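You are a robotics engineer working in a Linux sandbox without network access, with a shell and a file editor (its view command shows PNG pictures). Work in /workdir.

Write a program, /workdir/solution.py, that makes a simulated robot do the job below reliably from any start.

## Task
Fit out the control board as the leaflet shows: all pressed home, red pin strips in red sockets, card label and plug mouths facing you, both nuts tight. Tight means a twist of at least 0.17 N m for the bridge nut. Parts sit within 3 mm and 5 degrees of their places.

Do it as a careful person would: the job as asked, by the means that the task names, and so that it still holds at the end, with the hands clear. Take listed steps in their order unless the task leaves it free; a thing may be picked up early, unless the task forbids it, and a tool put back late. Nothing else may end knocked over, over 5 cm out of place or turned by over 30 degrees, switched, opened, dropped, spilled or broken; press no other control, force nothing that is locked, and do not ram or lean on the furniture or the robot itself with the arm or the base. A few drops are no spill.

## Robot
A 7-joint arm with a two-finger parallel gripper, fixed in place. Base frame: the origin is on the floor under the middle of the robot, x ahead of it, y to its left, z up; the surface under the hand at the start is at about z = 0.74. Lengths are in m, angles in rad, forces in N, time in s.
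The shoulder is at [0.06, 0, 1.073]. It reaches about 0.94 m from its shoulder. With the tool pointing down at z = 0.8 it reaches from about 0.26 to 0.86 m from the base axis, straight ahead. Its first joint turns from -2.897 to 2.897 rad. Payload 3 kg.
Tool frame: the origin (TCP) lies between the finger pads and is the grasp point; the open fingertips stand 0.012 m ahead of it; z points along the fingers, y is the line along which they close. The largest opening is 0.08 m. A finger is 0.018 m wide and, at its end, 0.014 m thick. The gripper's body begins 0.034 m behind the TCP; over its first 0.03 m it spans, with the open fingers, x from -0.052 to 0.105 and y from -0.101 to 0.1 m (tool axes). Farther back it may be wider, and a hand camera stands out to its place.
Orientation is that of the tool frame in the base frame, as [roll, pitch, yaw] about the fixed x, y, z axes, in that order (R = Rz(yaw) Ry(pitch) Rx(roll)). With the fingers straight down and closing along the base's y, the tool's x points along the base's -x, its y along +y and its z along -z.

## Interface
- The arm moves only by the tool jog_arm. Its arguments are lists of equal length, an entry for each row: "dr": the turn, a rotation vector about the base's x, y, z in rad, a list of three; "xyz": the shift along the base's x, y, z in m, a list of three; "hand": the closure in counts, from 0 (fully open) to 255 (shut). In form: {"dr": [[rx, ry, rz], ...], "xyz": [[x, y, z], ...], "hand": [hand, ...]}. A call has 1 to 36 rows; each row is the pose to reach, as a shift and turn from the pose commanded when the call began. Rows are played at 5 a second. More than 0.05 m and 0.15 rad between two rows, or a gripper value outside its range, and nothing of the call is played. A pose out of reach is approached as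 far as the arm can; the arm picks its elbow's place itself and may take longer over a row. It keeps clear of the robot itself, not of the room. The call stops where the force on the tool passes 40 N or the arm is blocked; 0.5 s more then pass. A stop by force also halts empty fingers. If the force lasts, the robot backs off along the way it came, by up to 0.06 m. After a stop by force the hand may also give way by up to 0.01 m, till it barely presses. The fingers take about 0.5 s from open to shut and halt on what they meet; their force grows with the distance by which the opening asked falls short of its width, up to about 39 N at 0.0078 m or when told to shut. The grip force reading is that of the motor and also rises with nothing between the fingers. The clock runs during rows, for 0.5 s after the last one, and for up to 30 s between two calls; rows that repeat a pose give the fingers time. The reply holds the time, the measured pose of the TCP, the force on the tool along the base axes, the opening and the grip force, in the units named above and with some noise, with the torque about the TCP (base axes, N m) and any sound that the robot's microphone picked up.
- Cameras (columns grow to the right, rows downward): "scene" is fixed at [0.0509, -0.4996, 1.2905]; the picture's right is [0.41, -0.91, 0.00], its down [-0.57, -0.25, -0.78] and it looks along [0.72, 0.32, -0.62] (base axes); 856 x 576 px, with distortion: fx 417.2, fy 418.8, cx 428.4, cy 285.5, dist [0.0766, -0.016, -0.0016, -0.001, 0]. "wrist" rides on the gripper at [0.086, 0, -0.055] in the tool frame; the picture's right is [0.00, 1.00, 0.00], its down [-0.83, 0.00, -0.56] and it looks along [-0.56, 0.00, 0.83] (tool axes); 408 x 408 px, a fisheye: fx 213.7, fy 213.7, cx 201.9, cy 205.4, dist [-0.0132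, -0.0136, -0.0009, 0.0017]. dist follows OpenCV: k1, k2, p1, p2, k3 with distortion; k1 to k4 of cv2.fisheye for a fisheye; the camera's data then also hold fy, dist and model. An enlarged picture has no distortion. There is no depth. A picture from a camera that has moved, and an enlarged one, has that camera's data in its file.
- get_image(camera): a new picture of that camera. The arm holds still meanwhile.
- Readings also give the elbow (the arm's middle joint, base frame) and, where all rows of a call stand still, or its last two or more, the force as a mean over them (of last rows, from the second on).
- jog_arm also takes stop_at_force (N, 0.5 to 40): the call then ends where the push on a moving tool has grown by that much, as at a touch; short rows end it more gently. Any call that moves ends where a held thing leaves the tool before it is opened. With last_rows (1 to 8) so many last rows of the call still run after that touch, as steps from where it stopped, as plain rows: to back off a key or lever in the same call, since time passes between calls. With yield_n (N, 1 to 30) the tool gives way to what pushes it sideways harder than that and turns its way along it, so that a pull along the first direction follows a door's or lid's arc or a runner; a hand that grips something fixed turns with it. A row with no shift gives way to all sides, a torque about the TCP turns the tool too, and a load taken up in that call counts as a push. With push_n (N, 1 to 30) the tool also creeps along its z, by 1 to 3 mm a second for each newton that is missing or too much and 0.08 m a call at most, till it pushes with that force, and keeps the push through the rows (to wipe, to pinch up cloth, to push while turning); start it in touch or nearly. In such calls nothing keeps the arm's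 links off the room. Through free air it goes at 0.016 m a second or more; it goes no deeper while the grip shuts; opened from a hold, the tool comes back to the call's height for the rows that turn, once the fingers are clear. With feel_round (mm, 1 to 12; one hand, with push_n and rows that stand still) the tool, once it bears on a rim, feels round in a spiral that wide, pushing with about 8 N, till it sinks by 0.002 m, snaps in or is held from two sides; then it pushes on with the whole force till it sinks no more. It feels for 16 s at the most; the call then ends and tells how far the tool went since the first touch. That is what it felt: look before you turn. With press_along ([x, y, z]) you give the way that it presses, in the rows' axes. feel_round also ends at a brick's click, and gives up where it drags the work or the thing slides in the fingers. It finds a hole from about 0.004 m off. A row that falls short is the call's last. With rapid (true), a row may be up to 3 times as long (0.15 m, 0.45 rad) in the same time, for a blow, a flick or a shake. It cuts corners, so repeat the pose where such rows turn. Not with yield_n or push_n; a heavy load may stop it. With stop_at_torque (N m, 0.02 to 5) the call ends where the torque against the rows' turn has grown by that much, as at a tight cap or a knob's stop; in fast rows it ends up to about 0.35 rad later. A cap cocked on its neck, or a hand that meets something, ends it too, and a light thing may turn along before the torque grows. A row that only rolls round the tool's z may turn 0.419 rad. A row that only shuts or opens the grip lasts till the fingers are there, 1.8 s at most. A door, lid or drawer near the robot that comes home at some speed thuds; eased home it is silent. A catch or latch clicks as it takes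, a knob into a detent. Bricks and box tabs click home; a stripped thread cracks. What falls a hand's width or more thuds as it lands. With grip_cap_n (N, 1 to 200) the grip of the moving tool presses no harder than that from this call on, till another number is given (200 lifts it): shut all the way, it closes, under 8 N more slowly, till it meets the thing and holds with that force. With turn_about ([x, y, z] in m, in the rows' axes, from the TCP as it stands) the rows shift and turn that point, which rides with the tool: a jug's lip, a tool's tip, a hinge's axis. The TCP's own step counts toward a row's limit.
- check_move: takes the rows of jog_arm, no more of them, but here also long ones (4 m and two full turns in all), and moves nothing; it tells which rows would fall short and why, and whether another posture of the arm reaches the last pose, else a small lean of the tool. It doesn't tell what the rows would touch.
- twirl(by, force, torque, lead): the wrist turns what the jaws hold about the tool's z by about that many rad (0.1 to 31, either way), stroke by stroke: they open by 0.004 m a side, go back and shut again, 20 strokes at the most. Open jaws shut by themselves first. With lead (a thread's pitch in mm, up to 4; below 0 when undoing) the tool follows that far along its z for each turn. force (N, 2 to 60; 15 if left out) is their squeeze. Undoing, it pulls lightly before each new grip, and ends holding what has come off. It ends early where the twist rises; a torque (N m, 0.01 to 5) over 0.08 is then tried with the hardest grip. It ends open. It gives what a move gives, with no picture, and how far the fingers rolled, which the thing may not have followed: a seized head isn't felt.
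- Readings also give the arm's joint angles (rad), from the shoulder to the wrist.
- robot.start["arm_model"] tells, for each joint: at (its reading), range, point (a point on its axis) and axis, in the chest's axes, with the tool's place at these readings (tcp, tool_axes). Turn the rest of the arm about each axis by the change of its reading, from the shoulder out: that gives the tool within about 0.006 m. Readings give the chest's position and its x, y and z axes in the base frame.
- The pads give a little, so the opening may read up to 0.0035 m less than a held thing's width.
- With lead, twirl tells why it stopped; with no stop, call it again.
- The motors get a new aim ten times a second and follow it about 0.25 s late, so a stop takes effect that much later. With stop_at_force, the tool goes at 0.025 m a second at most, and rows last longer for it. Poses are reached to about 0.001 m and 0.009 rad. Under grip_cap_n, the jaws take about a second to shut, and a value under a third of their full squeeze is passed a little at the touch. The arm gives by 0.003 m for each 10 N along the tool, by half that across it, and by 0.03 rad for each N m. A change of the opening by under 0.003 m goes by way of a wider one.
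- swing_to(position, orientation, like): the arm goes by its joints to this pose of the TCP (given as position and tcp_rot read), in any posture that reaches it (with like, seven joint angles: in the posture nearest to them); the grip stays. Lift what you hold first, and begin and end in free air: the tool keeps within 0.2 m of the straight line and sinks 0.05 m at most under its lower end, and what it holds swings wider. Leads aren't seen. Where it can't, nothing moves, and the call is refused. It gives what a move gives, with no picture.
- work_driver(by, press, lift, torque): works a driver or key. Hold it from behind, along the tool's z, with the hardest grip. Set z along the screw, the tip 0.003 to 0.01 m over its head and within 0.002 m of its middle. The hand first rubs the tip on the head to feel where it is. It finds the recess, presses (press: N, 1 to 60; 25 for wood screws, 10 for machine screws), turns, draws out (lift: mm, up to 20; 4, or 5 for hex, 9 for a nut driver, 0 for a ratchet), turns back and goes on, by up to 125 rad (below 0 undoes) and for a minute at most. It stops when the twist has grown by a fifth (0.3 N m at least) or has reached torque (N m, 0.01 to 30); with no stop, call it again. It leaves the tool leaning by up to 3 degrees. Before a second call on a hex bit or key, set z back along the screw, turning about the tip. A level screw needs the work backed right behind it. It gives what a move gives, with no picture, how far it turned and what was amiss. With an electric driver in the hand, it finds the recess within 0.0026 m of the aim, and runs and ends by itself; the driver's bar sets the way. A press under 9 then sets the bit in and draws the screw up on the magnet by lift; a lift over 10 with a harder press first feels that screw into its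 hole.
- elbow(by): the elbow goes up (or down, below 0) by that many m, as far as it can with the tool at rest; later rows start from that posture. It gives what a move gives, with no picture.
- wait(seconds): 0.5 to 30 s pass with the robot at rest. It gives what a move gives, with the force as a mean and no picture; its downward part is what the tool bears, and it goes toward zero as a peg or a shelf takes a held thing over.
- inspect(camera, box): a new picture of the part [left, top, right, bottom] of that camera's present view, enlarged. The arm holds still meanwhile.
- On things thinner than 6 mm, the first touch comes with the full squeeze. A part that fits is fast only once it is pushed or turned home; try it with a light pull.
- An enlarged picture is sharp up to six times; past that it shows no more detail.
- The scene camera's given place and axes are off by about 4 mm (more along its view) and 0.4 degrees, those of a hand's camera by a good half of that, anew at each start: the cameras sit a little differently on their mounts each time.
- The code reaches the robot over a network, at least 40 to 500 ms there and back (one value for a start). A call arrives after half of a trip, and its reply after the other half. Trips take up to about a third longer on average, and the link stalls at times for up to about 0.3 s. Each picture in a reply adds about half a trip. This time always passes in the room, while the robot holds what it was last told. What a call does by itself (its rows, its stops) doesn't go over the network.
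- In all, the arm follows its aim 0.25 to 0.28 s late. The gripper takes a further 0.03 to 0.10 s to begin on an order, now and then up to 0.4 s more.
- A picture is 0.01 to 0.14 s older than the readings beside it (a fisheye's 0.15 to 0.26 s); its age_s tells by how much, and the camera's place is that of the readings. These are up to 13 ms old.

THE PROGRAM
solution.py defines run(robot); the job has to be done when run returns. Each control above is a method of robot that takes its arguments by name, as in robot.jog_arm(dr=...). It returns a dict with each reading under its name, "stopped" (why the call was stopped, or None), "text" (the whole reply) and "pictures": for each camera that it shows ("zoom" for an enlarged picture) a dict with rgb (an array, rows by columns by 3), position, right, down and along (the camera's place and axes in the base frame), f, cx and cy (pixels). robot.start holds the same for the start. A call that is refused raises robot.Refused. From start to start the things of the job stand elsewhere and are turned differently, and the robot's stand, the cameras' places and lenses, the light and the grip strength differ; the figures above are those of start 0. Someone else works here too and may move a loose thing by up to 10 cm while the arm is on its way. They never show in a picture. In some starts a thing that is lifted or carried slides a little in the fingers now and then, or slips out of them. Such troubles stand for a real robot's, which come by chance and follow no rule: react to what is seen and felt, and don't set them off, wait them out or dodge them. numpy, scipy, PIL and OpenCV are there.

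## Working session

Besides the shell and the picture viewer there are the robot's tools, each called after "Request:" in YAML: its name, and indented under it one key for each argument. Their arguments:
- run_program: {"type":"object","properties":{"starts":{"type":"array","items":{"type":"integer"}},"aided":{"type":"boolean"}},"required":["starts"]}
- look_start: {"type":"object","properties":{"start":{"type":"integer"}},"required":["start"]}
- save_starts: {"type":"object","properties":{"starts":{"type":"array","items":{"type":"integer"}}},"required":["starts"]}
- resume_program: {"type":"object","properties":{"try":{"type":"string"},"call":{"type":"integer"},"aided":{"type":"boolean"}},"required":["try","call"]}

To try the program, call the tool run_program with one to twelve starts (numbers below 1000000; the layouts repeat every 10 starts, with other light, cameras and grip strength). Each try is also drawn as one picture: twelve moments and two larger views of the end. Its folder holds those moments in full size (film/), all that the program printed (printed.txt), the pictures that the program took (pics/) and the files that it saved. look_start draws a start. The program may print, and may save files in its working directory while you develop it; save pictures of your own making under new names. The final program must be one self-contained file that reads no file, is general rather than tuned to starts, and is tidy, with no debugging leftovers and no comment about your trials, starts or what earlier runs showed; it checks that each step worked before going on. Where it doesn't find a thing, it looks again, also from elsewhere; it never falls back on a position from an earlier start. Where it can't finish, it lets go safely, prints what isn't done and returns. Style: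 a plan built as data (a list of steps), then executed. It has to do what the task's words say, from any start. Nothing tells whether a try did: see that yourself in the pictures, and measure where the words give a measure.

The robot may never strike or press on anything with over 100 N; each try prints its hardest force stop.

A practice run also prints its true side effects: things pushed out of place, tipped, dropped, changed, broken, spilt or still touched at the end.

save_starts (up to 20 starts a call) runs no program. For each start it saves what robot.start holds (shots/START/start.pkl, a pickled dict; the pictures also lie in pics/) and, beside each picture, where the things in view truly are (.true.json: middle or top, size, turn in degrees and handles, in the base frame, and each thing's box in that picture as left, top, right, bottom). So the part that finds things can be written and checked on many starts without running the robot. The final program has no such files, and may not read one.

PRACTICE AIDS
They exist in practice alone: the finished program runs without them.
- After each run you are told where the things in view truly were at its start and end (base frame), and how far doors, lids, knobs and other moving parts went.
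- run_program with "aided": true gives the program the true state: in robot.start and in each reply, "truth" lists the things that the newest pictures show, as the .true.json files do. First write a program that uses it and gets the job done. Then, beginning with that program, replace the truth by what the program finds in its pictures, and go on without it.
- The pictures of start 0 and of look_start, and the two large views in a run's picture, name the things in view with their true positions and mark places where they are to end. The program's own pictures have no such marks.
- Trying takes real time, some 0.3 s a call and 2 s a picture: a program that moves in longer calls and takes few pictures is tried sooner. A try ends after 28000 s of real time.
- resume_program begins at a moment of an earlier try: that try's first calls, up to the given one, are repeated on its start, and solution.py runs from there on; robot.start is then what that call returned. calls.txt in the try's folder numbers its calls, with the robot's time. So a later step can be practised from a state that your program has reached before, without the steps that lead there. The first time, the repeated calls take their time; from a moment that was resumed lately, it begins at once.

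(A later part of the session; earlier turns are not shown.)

```bash
cd /workdir; ls; wc -l src/*.py; ls /tmp/*.py
```

```text
ba.py
ba7.py
cal0.npy
cal0f.npy
dev.py
dims.py
err0.npy
err0b.npy
exp1.py
exp2.py
exp2b.py
exp2c.py
fitparts.py
hooks.py
kin.py
lib0.py
meas.py
mk.sh
mock.py
mon.sh
mont.py
off.py
old
pics
runs
shots
solution.py
src
start0
t_a.py
t_arm.py
t_b.py
t_jam.py
t_survey.py
t_touch.py
tools
truth.pkl
   272 src/10_geometry.py
   182 src/20_models.py
   423 src/30_view.py
   177 src/40_survey.py
   189 src/45_world.py
   264 src/50_arm.py
   267 src/55_look.py
   362 src/60_plan.py
   288 src/70_hands.py
   160 src/90_job.py
  2584 total
/tmp/calls.py
/tmp/col.py
/tmp/cv.py
/tmp/d1.py
/tmp/d2.py
/tmp/d3.py
/tmp/d4.py
/tmp/e1.py
/tmp/e2.py
/tmp/e3.py
/tmp/ed1.py
/tmp/f1.py
/tmp/f2.py
/tmp/f3.py
/tmp/far.py
/tmp/ft.py
/tmp/ft2.py
/tmp/g1.py
/tmp/g2.py
/tmp/g3.py
/tmp/g4.py
/tmp/h.py
/tmp/h1.py
/tmp/h2.py
/tmp/h3.py
/tmp/h4.py
/tmp/h5.py
/tmp/lf.py
/tmp/m.py
/tmp/mos.py
/tmp/nw.py
/tmp/p1.py
/tmp/sr.py
/tmp/sub.py
/tmp/t.py
/tmp/t1.py
/tmp/t2.py
/tmp/t3.py
/tmp/t4.py
/tmp/t5.py
/tmp/t6.py
/tmp/tw.py
/tmp/undef.py
/tmp/v.py
/tmp/v1.py
/tmp/v2.py
/tmp/v3.py
/tmp/v4.py
/tmp/v5.py
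/tmp/v6.py
/tmp/v7.py
/tmp/w1.py
/tmp/w2.py
```

```bash
cd /workdir; cat src/90_job.py
```

```text
# ---------------------------------------------------------------- the job

@dataclass(eq=False)
class Step:
    """A kind of part and its place on the board, in mm: the height of the socket's mouth, and of the part's tips once home."""
    kind: Kind
    x: float
    y: float
    mouth: float
    home: float


PLAN = [
    *[Step(BLUE_DRIVER, x, DRIVER_ROW, 20.6, 14.4) for x in (-75, -45, -15, 15)],
    *[Step(GOLD_DRIVER, x, DRIVER_ROW, 20.6, 14.4) for x in (45, 75)],
    *[Step(kind, x, FUSE_ROW, 20.9, 14.6) for kind, x in zip(FUSES, COLUMNS)],
    *[Step(PLUG, x, PLUG_ROW, 20.9, 12.9) for x in COLUMNS],
    Step(STICK, 94, -46, 19.3, 13.2),
    Step(CARD, 88, -2, 23.9, 11.8),
    Step(RADIO, 55, -42, 20.5, 14.3),
    Step(RELAY, 16, -44, 21, 13.3),
    Step(BRIDGE, 0, DRIVER_ROW, STUD, SHOULDER),
    *[Step(NUT, POST * side, DRIVER_ROW, STUD, 46.8) for side in SIDES],
]
MOVES_PER_STEP, SEARCHES_PER_STEP = 20, 4


def sits_at(thing, seat):
    """Whether a loose thing stands in or on its socket, the right way round."""
    square = degrees_apart(thing.T, seat) < 12 if thing.kind.handed else alike(thing.kind, thing.T, seat, 12)
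    return square and norm((thing.T - seat)[:2, 3]) < 2 * MM and thing.T[2, 3] - seat[2, 3] < 7 * MM


class Job:
    def __init__(self, robot):
        self.world = World()
        self.arm = Arm(robot, self.world)
        self.lookout, self.handler = Lookout(self.arm), Handler(self.arm)
        self.planner = Planner(self.world, self.arm.chain)
        self.stale = True       # whether the table needs looking over
        self.hints = []         # points where the part of the present step may have been left
        self.begun = False      # whether it has been brought to its socket and not yet been made fast
        self.searches = 0       # how often it has been looked for in vain

    def seat(self, step):
        return self.world.fixtures[BOARD].T @ pose(p=np.array([step.x, step.y, step.home]) * MM)

    def carry_out(self, step):
        """Work at a step till it is done; says whether it is."""
        self.hints, self.begun, self.searches = [], False, 0
        for _ in range(MOVES_PER_STEP):
            try:
                if self.advance(step):
                    return True
            except Trouble as trouble:
                print(f"{step.kind.name}: {trouble}")
                self.stale = True
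                self.handler.clear_hand()
            if self.searches > SEARCHES_PER_STEP:
                break
        return False

    def candidates(self, step):
        """The loose things that will do for a step, with their poses and the board's made sure of."""
        world = self.world
        if self.stale or not any(thing.kind is step.kind for thing in world.loose):
            self.lookout.survey(self.hints)
            self.stale = False
        things = [thing for thing in world.loose if thing.kind is step.kind]
        if not things:
            self.searches += 1
            raise Trouble("not in sight")
        for thing in [world.fixtures[BOARD], *things]:
            if not thing.exact:
                self.lookout.examine(thing)
        return things

    def advance(self, step):
        """Make one move toward a step's end; says whether that is reached."""
        things, seat = self.candidates(step), self.seat(step)
        seated = [thing for thing in things if sits_at(thing, seat)]
        if seated and (self.begun or step.kind is NUT):
            self.begun = False
            self.world.loose.remove(seated[0])
            self.finish(Thing(step.kind, min(seat, reversed_pose(seat), key=lambda T: degrees_apart(T, seated[0].T)), True))
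            return True
        move = self.planner.next_move(things, seat)
        if move is None:
            raise Trouble("no way to take hold of it")
        if move.way != "socket":
            self.rearrange(move)
            return False
        self.handler.take(move)
        self.hints, self.begun = [apply(seat, step.kind.shape.middle)], True
        self.insert(move.goal, (step.mouth - step.home) * MM)
        self.finish(Thing(step.kind, move.goal, True))
        return True

    def rearrange(self, move):
        """Bring a thing to where it can be taken better, and see how it has come to lie."""
        handler, kind = self.handler, move.thing.kind
        if move.way in ("drag", "rake"):
            handler.slide(move)
        elif move.way == "holder":
            depth = self.world.holders(kind)[0][1]
            handler.take(move)
            handler.slip_in(move.goal, depth, depth / 2)
            handler.leave()
        else:
            handler.take(move)
            handler.set_down(move.goal)
        if kind is BRIDGE:
            self.world.loose.append(Thing(kind, pose(settled(kind, move.goal), move.goal[:3, 3])))
        else:
            self.lookout.take_stock([Place(apply(move.goal, kind.shape.middle))])

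    def insert(self, seat, depth):
        handler, board = self.handler, self.world.fixtures[BOARD]
        if self.arm.load.kind is NUT:
            handler.slip_in(seat, depth, 3 * MM, board)
        elif self.arm.load.kind is BRIDGE:
            handler.slip_in(seat, depth, depth - 3 * MM, board)
            handler.release()
        else:
            handler.press_home(seat, depth)

    def finish(self, thing):
        """Make fast a thing that sits in its place, and see that it is so."""
        self.world.fitted.append(thing)
        try:
            if not self.made_fast(thing):
                raise Trouble("it doesn't sit right")
        except Trouble:
            self.world.fitted.remove(thing)
            raise

    def made_fast(self, thing):
        handler, lookout = self.handler, self.lookout
        if thing.kind is NUT:
            self.world.fixtures[BOARD].exact = False
            handler.tighten(thing)
            lookout.examine(self.world.fixtures[BOARD])
        if thing.kind in (NUT, BRIDGE):
            return lookout.sits_right(thing)
        for _ in range(3):
            home = handler.press_top(thing)
            if home and lookout.sits_right(thing):
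                return True
        return home and "snap" in self.arm.sounds


def run(robot):
    job = Job(robot)
    for number, step in enumerate(PLAN):
        if not job.carry_out(step):
            print("Not done:", ", ".join(step.kind.name for step in PLAN[number:]))
            return
    print("The board is fitted out.")
```

```bash
cd /workdir; cat src/50_arm.py src/70_hands.py
```

```text
# ---------------------------------------------------------------- the arm's reach and bulk

WIDEST = 0.08
FINGER_POINTS = np.vstack([shell(PAD, 2.5 * MM)] + [shell(solid, 4 * MM) for solid in FINGER[1:]])
BODY_POINTS = np.vstack([shell(solid, 8 * MM) for solid in HAND] + [shell(WRIST, 16 * MM)])
BALL = sphere(60)


def downward(yaw, pitch=0):
    """The tool pointing down with its camera looking toward yaw; pitch leans the hand that way and lifts the camera."""
    return turn("z", yaw) @ turn("y", pitch) @ np.diag([-1.0, 1, -1])


def yaw_of(T):
    return heading(T[:3, 1]) - 90


def finger_points(least, most=0):
    """Points on the fingers as they move between two openings."""
    openings = np.linspace(least, most, int((most - least) / 0.028) + 2) if most > least else [least]
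    return np.vstack([(FINGER_POINTS + [0, opening / 2, 0]) * [1, side, 1] for opening in openings for side in SIDES])


def hand_gap(T, heights, fingers):
    """How far the hand could sink before it touches something."""
    return min(heights.gap(apply(T, fingers), heights.near), heights.gap(apply(T, BODY_POINTS), heights.wide))


class Chain:
    """The arm's joints."""

    def __init__(self, start):
        model, chest = start["arm_model"], pose(np.array(start["chest axes"]).T, start["chest position"])
        self.zero, (self.lo, self.hi) = np.array(model["at"]), np.array(model["range"]).T + [[0.1], [-0.1]]
        self.lo[3] = 0.65   # keeps the elbow from locking
        self.points, self.axes = apply(chest, model["point"]), unit(np.array(model["axis"]) @ chest[:3, :3].T)
        self.tool = chest @ pose(Rotation.from_matrix(np.array(model["tool_axes"]).T).as_matrix(), model["tcp"])
        self.wrist = apply(inverse(self.tool), self.points[5])
        self.stretch = norm(self.forward(np.r_[self.zero[:3], self.lo[3:]])[1][5] - self.points[1])

    def spare(self, goal):
        """How much of the arm's stretch a pose leaves unused."""
        shoulder = apply(inverse(goal), self.points[1])
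        return self.stretch - np.hypot(norm(shoulder[:2]) - norm(self.wrist[:2]), shoulder[2] - self.wrist[2])

    def forward(self, q):
        """The tool's pose, and each joint's point and axis."""
        R, shift, (points, axes) = np.eye(3), np.zeros(3), np.empty((2, 7, 3))
        for k in range(7):
            points[k], axes[k] = R @ self.points[k] + shift, R @ self.axes[k]
            R = R @ rotmat(self.axes[k] * (q[k] - self.zero[k]))
            shift = points[k] - R @ self.points[k]
        return pose(R, shift) @ self.tool, points, axes

    def solve(self, goal, q):
        """Joint angles near q for a pose, with the elbow as upright as may be, and the error that is left."""
        weight = np.array([1, 1, 1, 0.25, 0.25, 0.25])
        for k in range(40):
            T, points, axes = self.forward(q)
            error = np.r_[goal[:3, 3] - T[:3, 3], rotvec(goal[:3, :3] @ T[:3, :3].T)] * weight
            J = np.c_[np.cross(axes, T[:3, 3] - points), axes].T * weight[:, None]
            pull, free = -q * [0, 0, 0.7, 0, 0.05, 0, 0] * (k < 20), np.ones(7)
            for _ in range(3):
                part = J * free
                step = pull * free + part.T @ np.linalg.solve(part @ part.T + 1e-4 * np.eye(6), error - part @ pull)
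                stuck = ((q <= self.lo) & (step < 0)) | ((q >= self.hi) & (step > 0))
                if not stuck.any():
                    break
                free[stuck] = 0
            q = np.clip(q + step * min(1, 0.4 / (np.abs(step).max() + 1e-9)), self.lo, self.hi)
            if np.abs(step).max() < 2e-3:
                break
        return q, norm(error)

    def posture(self, goal, margin=0.0):
        """Easy joint angles for a pose, or None; the margin keeps the wrist's roll and the elbow's swivel off their limits."""
        azimuth = np.radians(heading(goal[:3, 3] - self.points[0]))
        middle = (self.lo[6] + self.hi[6]) / 2
        roll = middle + wrapped(azimuth - np.radians(yaw_of(goal)) - middle, 2 * np.pi)
        for seed in (roll, 2 * middle - roll) if abs(roll - middle) > 2.2 else (roll,):
            q, error = self.solve(goal, np.clip([azimuth, 0.4, 0, 2, 0, 0.8, seed], self.lo, self.hi))
            if error < MM and abs(q[2]) < 0.65 - margin and self.lo[6] + margin <= q[6] <= self.hi[6] - margin:
                return q
        return None

    def bulk(self, q):
        """Points on the forearm and the wrist."""
        _, points, axes = self.forward(q)
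        middles = [*np.linspace(points[3], points[4], 6), *(points[5] + 0.065 * side * axes[5] for side in SIDES)]
        return (np.array(middles)[:, None] + 0.06 * BALL).reshape(-1, 3)

    def reaches(self, goal, heights):
        q = self.posture(goal, margin=0.14)
        return q is not None and heights.gap(self.bulk(q), heights.wide) > 0


# ---------------------------------------------------------------- driving the arm

ROW_SHIFT, ROW_TURN, SWING_HEIGHT = 0.04, 7, 0.16
SOFT_SQUEEZE, FULL_SQUEEZE = 6, 200     # N


def straight(A, B, step=ROW_SHIFT):
    count = int(max(norm(B[:3, 3] - A[:3, 3]) / step, degrees_apart(A, B) / ROW_TURN)) + 1
    return [blend(A, B, k / count) for k in range(1, count + 1)]


class Arm:
    """Drives the arm. The tool lands a little beside its aim, anew each time, so the aim is kept track of apart."""

    def __init__(self, robot, world):
        self.robot, self.world, self.reading = robot, world, robot.start
        self.chain, self.camera = Chain(robot.start), Camera(robot.start["pictures"]["wrist"], self.T)
        self.aim, self.landings = self.T, 0     # the commanded pose, and the number of readings that it rests on
        self.asked = self.opening               # the opening that the hand is told to keep
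        self.load = None                        # the thing in the hand, with its pose in the tool's frame
        self.sounds = ""

    @property
    def T(self):
        return pose(Rotation.from_euler("xyz", self.reading["tcp_rot"]).as_matrix(), self.reading["position"])

    @property
    def q(self):
        return np.array(self.reading["joint angles"])

    @property
    def opening(self):
        return self.reading["opening"]

    @property
    def force(self):
        return np.array(self.reading.get("mean force", self.reading["ft_force"]))

    def heed(self, reply, aim=None):
        """Take in the reply to a move, with the aim that it left if that is known; says why it was stopped, if it was."""
        self.reading, self.sounds = reply, self.sounds + str(reply.get("heard", ""))
        self.aim, self.landings = (self.T, 0) if aim is None or reply["stopped"] else (aim, self.landings)
        return reply["stopped"]

    def jog(self, rows, **options):
        """Play poses as rows, in as many calls as that takes; says why it was stopped, if it was."""
        plain, start = "push_n" not in options, self.aim
        calm = len(rows) > 1 and np.allclose(rows[-1], rows[-2])
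        while rows:
            aim = self.aim
            count = next((k for k, row in enumerate(rows) if k == 36 or degrees_apart(row, aim) > 140), len(rows))
            if degrees_apart(rows[0], aim) > 8.5 or norm(rows[0][:3, 3] - aim[:3, 3]) > 0.049:
                return "the arm fell short"
            try:
                reply = self.robot.jog_arm(
                    xyz=[(row[:3, 3] - aim[:3, 3]).tolist() for row in rows[:count]],
                    dr=[rotvec(row[:3, :3] @ aim[:3, :3].T).tolist() for row in rows[:count]],
                    hand=[int(round(255 * np.clip(1 - self.asked / WIDEST, 0, 1)))] * count, **options)
            except self.robot.Refused as refusal:
                return f"refused: {refusal}"
            if stopped := self.heed(reply, rows[count - 1] if plain else None):
                return stopped
            if norm((self.T - self.aim)[:3, 3]) > 6 * MM + 0.4 * MM * norm(self.force) or degrees_apart(self.T, self.aim) > 3:
                self.heed(dict(reply, heard=""))
                return "the arm fell short"
            rows = rows[count:]
        if plain and calm and norm((self.aim - start)[:3, 3]) > MM and norm(self.force) < 2:
            self.landings += 1
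            self.aim = blend(self.aim, self.T, max(1 / self.landings, 0.25))
        return None

    def play(self, rows, **options):
        if stopped := self.jog(rows, **options):
            raise Trouble(stopped)

    def rest(self, rows, **options):
        self.play([self.aim] * rows, **options)

    def plumb(self, goal, step=2.5 * MM):
        """Rows straight up or down to a pose."""
        height = self.aim[2, 3] - goal[2, 3]
        return [shifted(goal, z * UP) for z in np.linspace(height, 0, int(abs(height) / step) + 2)[1:]] + [goal] * 2

    def rise(self, height):
        self.play(self.plumb(shifted(self.aim, height * UP), 4 * MM))

    def open_to(self, opening, squeeze=FULL_SQUEEZE):
        self.asked = opening
        self.rest(3 if squeeze == FULL_SQUEEZE else 15, grip_cap_n=squeeze)

    def stand_off(self, ground, most=np.inf):
        """Aim anew till the tool rests above the height at which the fingers touch, as they jolt if they scrape."""
        for attempt in range(8):
            low = self.T[2, 3] < ground + 0.3 * MM
            if not low and self.T[2, 3] < most + attempt * 0.25 * MM:
                return
            self.rise(0.9 * MM if low else -0.9 * MM)

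    def push(self, force, rows, **options):
        """Bear straight down with a force."""
        self.rest(rows, push_n=force, press_along=[0, 0, -1], **options)

    def swing(self, goal, q):
        angles = Rotation.from_matrix(goal[:3, :3]).as_euler("xyz")
        try:
            reply = self.robot.swing_to(position=goal[:3, 3].tolist(), orientation=angles.tolist(), like=q.tolist())
        except self.robot.Refused:
            return
        if stopped := self.heed(reply):
            raise Trouble(stopped)
        self.play(straight(self.aim, shifted(goal, 2 * MM * UP)) + [shifted(goal, 2 * MM * UP)] * 2)

    def outline(self):
        """Points on the hand and on what it holds."""
        points = [finger_points(self.opening, self.asked)[::5], BODY_POINTS]
        if self.load:
            points.append(apply(self.load.T, self.load.kind.shape.cloud[::3]))
        return np.vstack(points)

    def ways(self, goal):
        """Ways to a pose, the lowest first: rows up and across, the joint angles there, and rows in and down."""
        start, base, level = self.aim, self.chain.points[0], self.world.level
        short = norm((goal - start)[:2, 3]) < 0.2 and degrees_apart(start, goal) < 20 and abs(self.q[2]) < 0.4
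        for height, radius in itertools.product((0.05, 0.09, 0.13)[:3 * short] + (0.17, 0.22, 0.29, 0.36), (1, 0.6, 0.45)):
            z = max(level + height, min(start[2, 3], goal[2, 3]))
            ups = [shifted(T, max(z - T[2, 3], 0) * UP) for T in (start, goal)]
            outs = [(T[:3, 3] - base) * [1, 1, 0] for T in ups]
            a, b = [shifted(T, -unit(out) * max(norm(out) - radius, 0)) for T, out in zip(ups, outs)]
            if not short and self.world.heights().gap(apply(b, BODY_POINTS), self.world.heights().far) < 0.09:
                continue
            qa, qb = self.chain.solve(a, self.q)[0], self.chain.posture(b)
            if qb is None:
                continue
            turns = [self.chain.forward(qa + share * (qb - qa))[0] for share in np.linspace(0, 1, 9)]
            count = int(max(norm((b - a)[:3, 3]) / ROW_SHIFT, 8 * max(map(degrees_apart, turns, turns[1:])) / ROW_TURN)) + 1
            across = [pose(self.chain.forward(qa + k / count * (qb - qa))[0][:3, :3], a[:3, 3] + k / count * (b - a)[:3, 3])
                      for k in range(1, count)]
            out = straight(start, ups[0]) + [ups[0]] + straight(ups[0], a) + across + [b]
            yield out, qb, straight(b, ups[1]) + [ups[1]] + straight(ups[1], goal, ROW_SHIFT / 2), out[len(straight(start, ups[0])):] + straight(b, ups[1])

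    def travel(self, goal):
        """Go to a pose by the lowest way that keeps well clear of everything."""
        heights, points = self.world.heights(), self.outline()
        way = next((way for grown in (heights.far, heights.wide) for way in self.ways(goal)
                    if all(heights.gap(apply(T, points), grown) > 5 * MM for T in way[3])), None)
        if way is None:
            raise Trouble("no clear way for the arm")
        out, q, down, _ = way
        stopped = self.jog(out)
        if stopped and "short" not in stopped:
            raise Trouble(stopped)
        if np.abs(self.q - q).max() > 0.35 and out[-1][2, 3] > self.world.level + SWING_HEIGHT:
            sweep = [self.chain.forward(self.q + share * (q - self.q))[0] for share in np.linspace(0, 1, 12)]
            if all(heights.gap(apply(T, points), heights.far) > 0.035 for T in sweep):
                self.swing(out[-1], q)
        if norm((self.T - out[-1])[:3, 3]) > 0.015 or degrees_apart(self.T, out[-1]) > 3:
            raise Trouble("the arm fell short")
        self.play([row for row in down if norm((row - out[-1])[:3, 3]) > MM] + [goal] * 2)

    def wide_view(self):
        picture = self.robot.get_image(camera="wrist")["pictures"]["wrist"]
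        return View(self.camera.undistorted(picture), self.camera, self.opening)

    def close_view(self, point, radius=32 * MM):
        reply = self.robot.inspect(camera="wrist", box=self.camera.box(self.T, point, radius))
        return View(reply["pictures"]["zoom"], self.camera, self.opening)


# ---------------------------------------------------------------- handling things

APPROACH, HOVER = 30 * MM, 12 * MM
LIGHT, FIRM, NUT_SQUEEZE = 4, 18, 30    # N
NUT_TORQUE = 0.25                       # N m
FEELERS = np.array([(0, 0, 0), (0, 1, 0), (0, -1, 0), (1, 0, 0), (-1, 0, 0), (0, 2, 0), (0, -2, 0), (2, 0, 0), (-2, 0, 0)]) * 0.9 * MM
IN_HAND = np.array([1e-6, 1e-6, 1e-6, 2e-7, 1e-7, 0.005])
SLIDES = np.arange(0, 13, 3) * MM
SPIRALS = [0, 2, 3, 4]


class Handler:
    """Takes things, sets them down and presses them in, checking each part of that."""

    def __init__(self, arm):
        self.arm, self.world = arm, arm.world
        self.taken = None   # the move that brought the load into the hand

    def tool_for(self, T):
        """The tool's pose that gives the load a pose."""
        return T @ inverse(self.arm.load.T)

    def carried(self):
        return Thing(self.arm.load.kind, self.arm.T @ self.arm.load.T)

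    def come_over(self, move):
        """Stand above a thing and see that it is still there; gives the small correction to its place."""
        arm, thing, shape = self.arm, move.thing, move.thing.kind.shape
        arm.asked = move.opening
        arm.travel(shifted(move.start @ move.pinch.G, APPROACH * UP))
        screens = self.world.screens(thing.middle, thing)
        view = arm.close_view(thing.middle, min(shape.radius + 10 * MM, 0.06))
        T = fit(shape, thing.T, thing.views + [view], FINE, UPRIGHT, screens=screens)
        seen, off = match(shape, T, [view], screens), (apply(T, shape.middle) - thing.middle) * [1, 1, 0]
        self.world.loose.remove(thing)
        if seen.length > 40 and seen.edges < 0.45 or norm(off) > 1.5 * MM:
            raise Trouble(f"the {thing.kind.name} isn't where it was")
        return off

    def descend(self, goal, slack):
        """Go straight down to a pose, feeling for anything in the way higher than slack above it."""
        arm = self.arm
        stopped = arm.jog(arm.plumb(goal), stop_at_force=LIGHT)
        if stopped and arm.T[2, 3] - goal[2, 3] > slack:
            raise Trouble(f"something is in the hand's way: {stopped}")

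    def weight(self, rows=4):
        self.arm.rest(rows)
        return -self.arm.force[2]

    def check_grip(self):
        width = self.taken.pinch.width
        if not max(0.6 * width - 1.5 * MM, 0.7 * MM) < self.arm.opening < width + 2 * MM:
            raise Trouble(f"the grip on the {self.taken.thing.kind.name} failed")

    def lower_round(self, move, tool, empty):
        """Bring the open fingers down round a thing, close to the ground if need be but never onto it."""
        arm = self.arm
        gap = hand_gap(move.start @ move.pinch.G, self.world.heights(), finger_points(move.pinch.width, move.opening))
        self.descend(tool, 2.5 * MM)
        ground = arm.T[2, 3] if -arm.force[2] < empty - 0.8 else tool[2, 3] - max(gap, CLEARANCE / 2)
        if tool[2, 3] - ground < 2.5 * MM:
            arm.stand_off(ground, max(tool[2, 3], ground + CLEARANCE) + 0.7 * MM)

    def grip(self, move, tool, squeeze):
        """Shut the jaws; the thing is taken to have the same pose to the tool as planned, but for the tool's miss."""
        arm = self.arm
        arm.open_to(0, squeeze)
        try:
            self.check_grip()
        except Trouble:
            arm.open_to(move.opening)
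            raise
        off = inverse(arm.T) @ tool
        off = pose(turn("y", np.degrees(rotvec(off[:3, :3])[1])), off[:3, 3] * [1, 0, 1])
        arm.load = Thing(move.thing.kind, off @ inverse(move.pinch.G))

    def comes_alone(self, empty):
        """Lift the load; if its tray comes along, put both back."""
        arm, start = self.arm, self.arm.aim
        for height in (HOVER, APPROACH):
            above = shifted(start, height * UP)
            arm.play(arm.plumb(above, 3 * MM) + [above] * 2)
            if arm.load.kind is not BRIDGE and -arm.force[2] > empty + 1 and self.weight(8) > empty + 1:
                arm.jog(arm.plumb(start), stop_at_force=LIGHT)
                return False
        return True

    def take(self, move):
        """Take a thing up. One that is caught in its tray is prised out, the hand's heel holding the tray down."""
        arm, caught = self.arm, self.world.caught(move.thing)
        tool, self.taken = shifted(move.start, self.come_over(move)) @ move.pinch.G, move
        empty, ticklish = self.weight(), move.way == "table" and move.cost >= EASY_CARRY and not caught
        for _ in range(5 if caught else 1):
            self.lower_round(move, tool, empty)
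            self.grip(move, tool, SOFT_SQUEEZE if ticklish else FULL_SQUEEZE)
            if caught:
                stroke = [levered(arm.aim, share) for share in np.linspace(0, 1, 17)[1:]]
                arm.play(stroke + stroke[-1:] * 3, push_n=5, press_along=[0, 0, -1])
            if self.comes_alone(empty):
                return self.check_grip()
            arm.open_to(move.opening)
            arm.load = None
            arm.play(straight(arm.aim, shifted(tool, HOVER * UP), 3 * MM))
        self.world.snags.append(move.thing.middle)
        raise Trouble("it is caught in its tray")

    def slide(self, move):
        """Move a thing along the ground: drag it under the shut fingertips, or rake it with an open finger."""
        arm, way = self.arm, (move.goal - move.start)[:3, 3]
        tool = shifted(move.start, self.come_over(move)) @ move.pinch.G
        if move.way == "drag":
            self.descend(shifted(tool, MM * UP), 2.5 * MM)
            arm.push(LIGHT, 8)
            arm.play(straight(arm.aim, shifted(arm.aim, way), 2.5 * MM), push_n=LIGHT)
            arm.push(1, 6)
        else:
            self.lower_round(move, tool, self.weight())
            arm.play(straight(arm.aim, shifted(arm.aim, way), 2 * MM), stop_at_force=LIGHT)
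            arm.play(straight(arm.aim, shifted(arm.aim, -3 * MM * unit(way))) * 2)
        arm.rise(APPROACH)

    def release(self):
        self.arm.open_to(self.taken.pinch.width + 2 * RELEASE)
        self.arm.load = None
        self.arm.rise(APPROACH)

    def leave(self):
        """Let go of a load that rests on something, with the fingers clear of the ground."""
        arm, width = self.arm, self.taken.pinch.width
        if hand_gap(arm.T, self.world.heights(), finger_points(width, width + 2 * RELEASE)) < 1.2 * MM:
            arm.stand_off(arm.T[2, 3])
        self.release()

    def set_down(self, goal):
        arm = self.arm
        arm.travel(shifted(self.tool_for(goal), APPROACH * UP))
        self.check_grip()
        self.descend(shifted(self.tool_for(goal), 1.5 * MM * UP), 15 * MM)
        arm.push(2, 8)
        self.leave()

    def check_load(self, view):
        """Follow a thing that has slid down in the fingers; a view from nearly straight above can't tell that."""
        arm, load = self.arm, self.carried()
        if degrees_between(load.middle - view.eye, -UP) < 30:
            return
        shape, closing = load.kind.shape, arm.T[:3, 1]
        axes = np.c_[np.cross(closing, UP), closing, UP]
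        fits = (fit(shape, shifted(load.T, -slide * UP), [view], np.r_[ROUGH, FINE], IN_HAND, axes) for slide in SLIDES)
        planned, *others = (match(shape, T, [view]) for T in fits)
        best = max(planned, *others, key=lambda seen: seen.score + (0.3 * abs(seen.score) + 15) * (seen is planned))
        if best.edges < 0.45:
            raise Trouble(f"the {load.kind.name} doesn't sit right in the fingers")
        if best.T[2, 3] < load.T[2, 3] - 1.5 * MM:
            arm.load.T = inverse(arm.T) @ best.T

    def check_fixture(self, fixture, view):
        """See that a board or tray has stayed in place; gives the little that it is off."""
        load, shape = self.carried(), fixture.kind.shape
        screens = self.world.screens(load.middle, fixture) + [(load.T, *load.kind.shape.core)]
        T = fit(shape, fixture.T, [view], np.r_[ROUGH[3:], FINE], ON_TABLE * [1, 1, 1e-5, 1, 1, 1], screens=screens)
        if match(shape, T, [view], screens).edges < 0.55 or norm((T - fixture.T)[:3, 3]) > 1.5 * MM:
            fixture.exact = False
            raise Trouble(f"the {fixture.kind.name} isn't where it was")
        return (T - fixture.T)[:3, 3]

    def hover(self, mouth, fixture=None):
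        """Bring the load over an opening and look at both; gives the load's pose at the mouth."""
        arm = self.arm
        arm.travel(self.tool_for(shifted(mouth, HOVER * UP)))
        self.check_grip()
        view = arm.close_view(self.carried().middle - 0.5 * HOVER * UP, min(arm.load.kind.shape.radius + 16 * MM, 0.06))
        self.check_load(view)
        return shifted(mouth, self.check_fixture(fixture, view)) if fixture else mouth

    def slip_in(self, seat, depth, enough, fixture=None):
        """Feel the load into a roomy opening whose mouth is depth above its seat, till it has sunk far enough."""
        arm, mouth = self.arm, self.hover(shifted(seat, depth * UP), fixture)
        for feeler in FEELERS:
            self.descend(self.tool_for(shifted(mouth, mouth[:3, :3] @ feeler * [1, 1, 0] + 1.5 * MM * UP)), 6 * MM)
            arm.push(LIGHT, 8 + int(enough / MM))
            if mouth[2, 3] - self.carried().T[2, 3] > enough:
                arm.push(2, 6, yield_n=1)
                return
            arm.push(1, 4)
            arm.rise(3 * MM)
        raise Trouble(f"the {arm.load.kind.name} doesn't go in")

    def is_fast(self):
        """Whether the load withstands a light pull; if not, it has come up a little."""
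        arm = self.arm
        return bool(arm.jog(arm.plumb(shifted(arm.aim, 9 * MM * UP), 1.5 * MM), stop_at_force=2.5))

    def press_home(self, seat, depth):
        """Press the load into its socket, and let go once it has snapped in or sticks in the right place."""
        arm = self.arm
        for spiral in SPIRALS:
            mouth = self.hover(shifted(seat, depth * UP), self.world.fixtures[BOARD])
            arm.sounds = ""
            self.descend(self.tool_for(shifted(mouth, 1.5 * MM * UP)), 6 * MM)
            if spiral:
                arm.jog([arm.aim] * 10, push_n=FIRM, press_along=[0, 0, -1], feel_round=spiral)
            else:
                arm.push(6, 6, yield_n=1)
                arm.push(FIRM, 14, yield_n=1)
            arm.push(2, 8, yield_n=1)
            if "snap" in arm.sounds or norm((self.carried().T - mouth)[:2, 3]) < 1.8 * MM and self.is_fast():
                return self.release()
            arm.rise(HOVER)
        raise Trouble(f"the {arm.load.kind.name} doesn't go in")

    def come_down_on(self, point, yaw, opening):
        """Bring the empty hand straight above a point, with a yaw or its reverse; gives its pose at the point."""
        arm, heights = self.arm, self.world.heights()
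        tools = sorted((pose(downward(yaw + flip), point) for flip in (0, 180)), key=lambda T: degrees_apart(T, arm.T))
        above = shifted(tools[0], APPROACH * UP)
        arm.asked = opening
        if norm((above - arm.T)[:2, 3]) < 0.03 and degrees_apart(above, arm.T) < 26:
            arm.play(straight(arm.aim, above, 8 * MM))
            return tools[0]
        tool = next((T for T in tools if heights.gap(apply(T, BODY_POINTS), heights.wide) > 0 and arm.chain.reaches(T, heights)), tools[0])
        arm.travel(shifted(tool, APPROACH * UP))
        return tool

    def press_top(self, thing):
        """Press on a thing in its socket with the shut fingertips, so that it sits square; says whether it is home."""
        arm = self.arm
        top = apply(thing.T, [0, 0, thing.kind.shape.corners[:, 2].max()]) + FINGERTIP * UP
        tool = self.come_down_on(top, heading(thing.T[:3, 0]), 0)
        arm.play(arm.plumb(shifted(tool, 10 * MM * UP), 5 * MM)[:-2])
        if arm.jog(arm.plumb(shifted(tool, -4 * MM * UP), 1.3 * MM), stop_at_force=LIGHT):
            arm.push(6, 4, yield_n=1)
            arm.push(FIRM, 10, yield_n=1)
            arm.push(2, 6, yield_n=1)
        excess = arm.T[2, 3] - top[2]
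        arm.rise(APPROACH)
        return abs(excess) < 1.8 * MM

    def tighten(self, nut):
        """Run a nut that sits on its stud down to its seat, till the twist rises."""
        arm, grip = self.arm, apply(nut.T, [0, 0, 16.5 * MM])
        if not arm.load:
            self.descend(self.come_down_on(grip, heading(grip), 36 * MM), 2.5 * MM)
        stud = arm.T[:2, 3]
        for _ in range(6):
            stopped = arm.heed(arm.robot.twirl(by=25, force=NUT_SQUEEZE, torque=NUT_TORQUE, lead=1))
            arm.asked, arm.load = arm.opening, None
            if "torque asked" in str(stopped):
                return arm.rise(APPROACH)
            if arm.opening < 25 * MM or norm((arm.T[:3, 3] - grip)[:2]) > 8 * MM:
                break
            self.descend(pose(downward(yaw_of(arm.T)), (*stud, grip[2])), 2.5 * MM)
        raise Trouble("it doesn't come tight")

    def put_back(self):
        """Stand the load in the holder that it came from."""
        self.slip_in(self.taken.start, 6 * MM, 3 * MM)
        self.leave()

    def set_aside(self):
        move = self.taken
        place = spare_place(self.world, self.arm.chain, move.thing, move.start, inverse(self.arm.load.T), move.opening)
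        self.set_down(move.start if place is None else place)

    def lower(self):
        """Let go of the load where it first touches something below."""
        arm = self.arm
        arm.jog(arm.plumb(shifted(arm.aim, (self.world.level - arm.T[2, 3]) * UP)), stop_at_force=LIGHT)
        self.leave()

    def clear_hand(self):
        """Leave the load in the safest place that can be had, and lift the hand clear."""
        arm = self.arm
        arm.jog([arm.aim] * 3)
        if arm.load and arm.opening > 0.5 * MM and not self.is_fast():
            held = arm.load.kind.holders and self.taken.thing.tilt < 45
            for way in [self.put_back] * bool(held) + [self.set_aside, self.lower]:
                with suppress(Trouble):
                    if arm.load and arm.opening > 0.5 * MM:
                        arm.rise(HOVER)
                        way()
        if arm.load:
            arm.asked, arm.load = min(self.taken.pinch.width + 2 * RELEASE, WIDEST), None
            arm.jog([arm.aim] * 3)
        arm.jog(arm.plumb(shifted(arm.aim, APPROACH * UP), 4 * MM), grip_cap_n=FULL_SQUEEZE)
```

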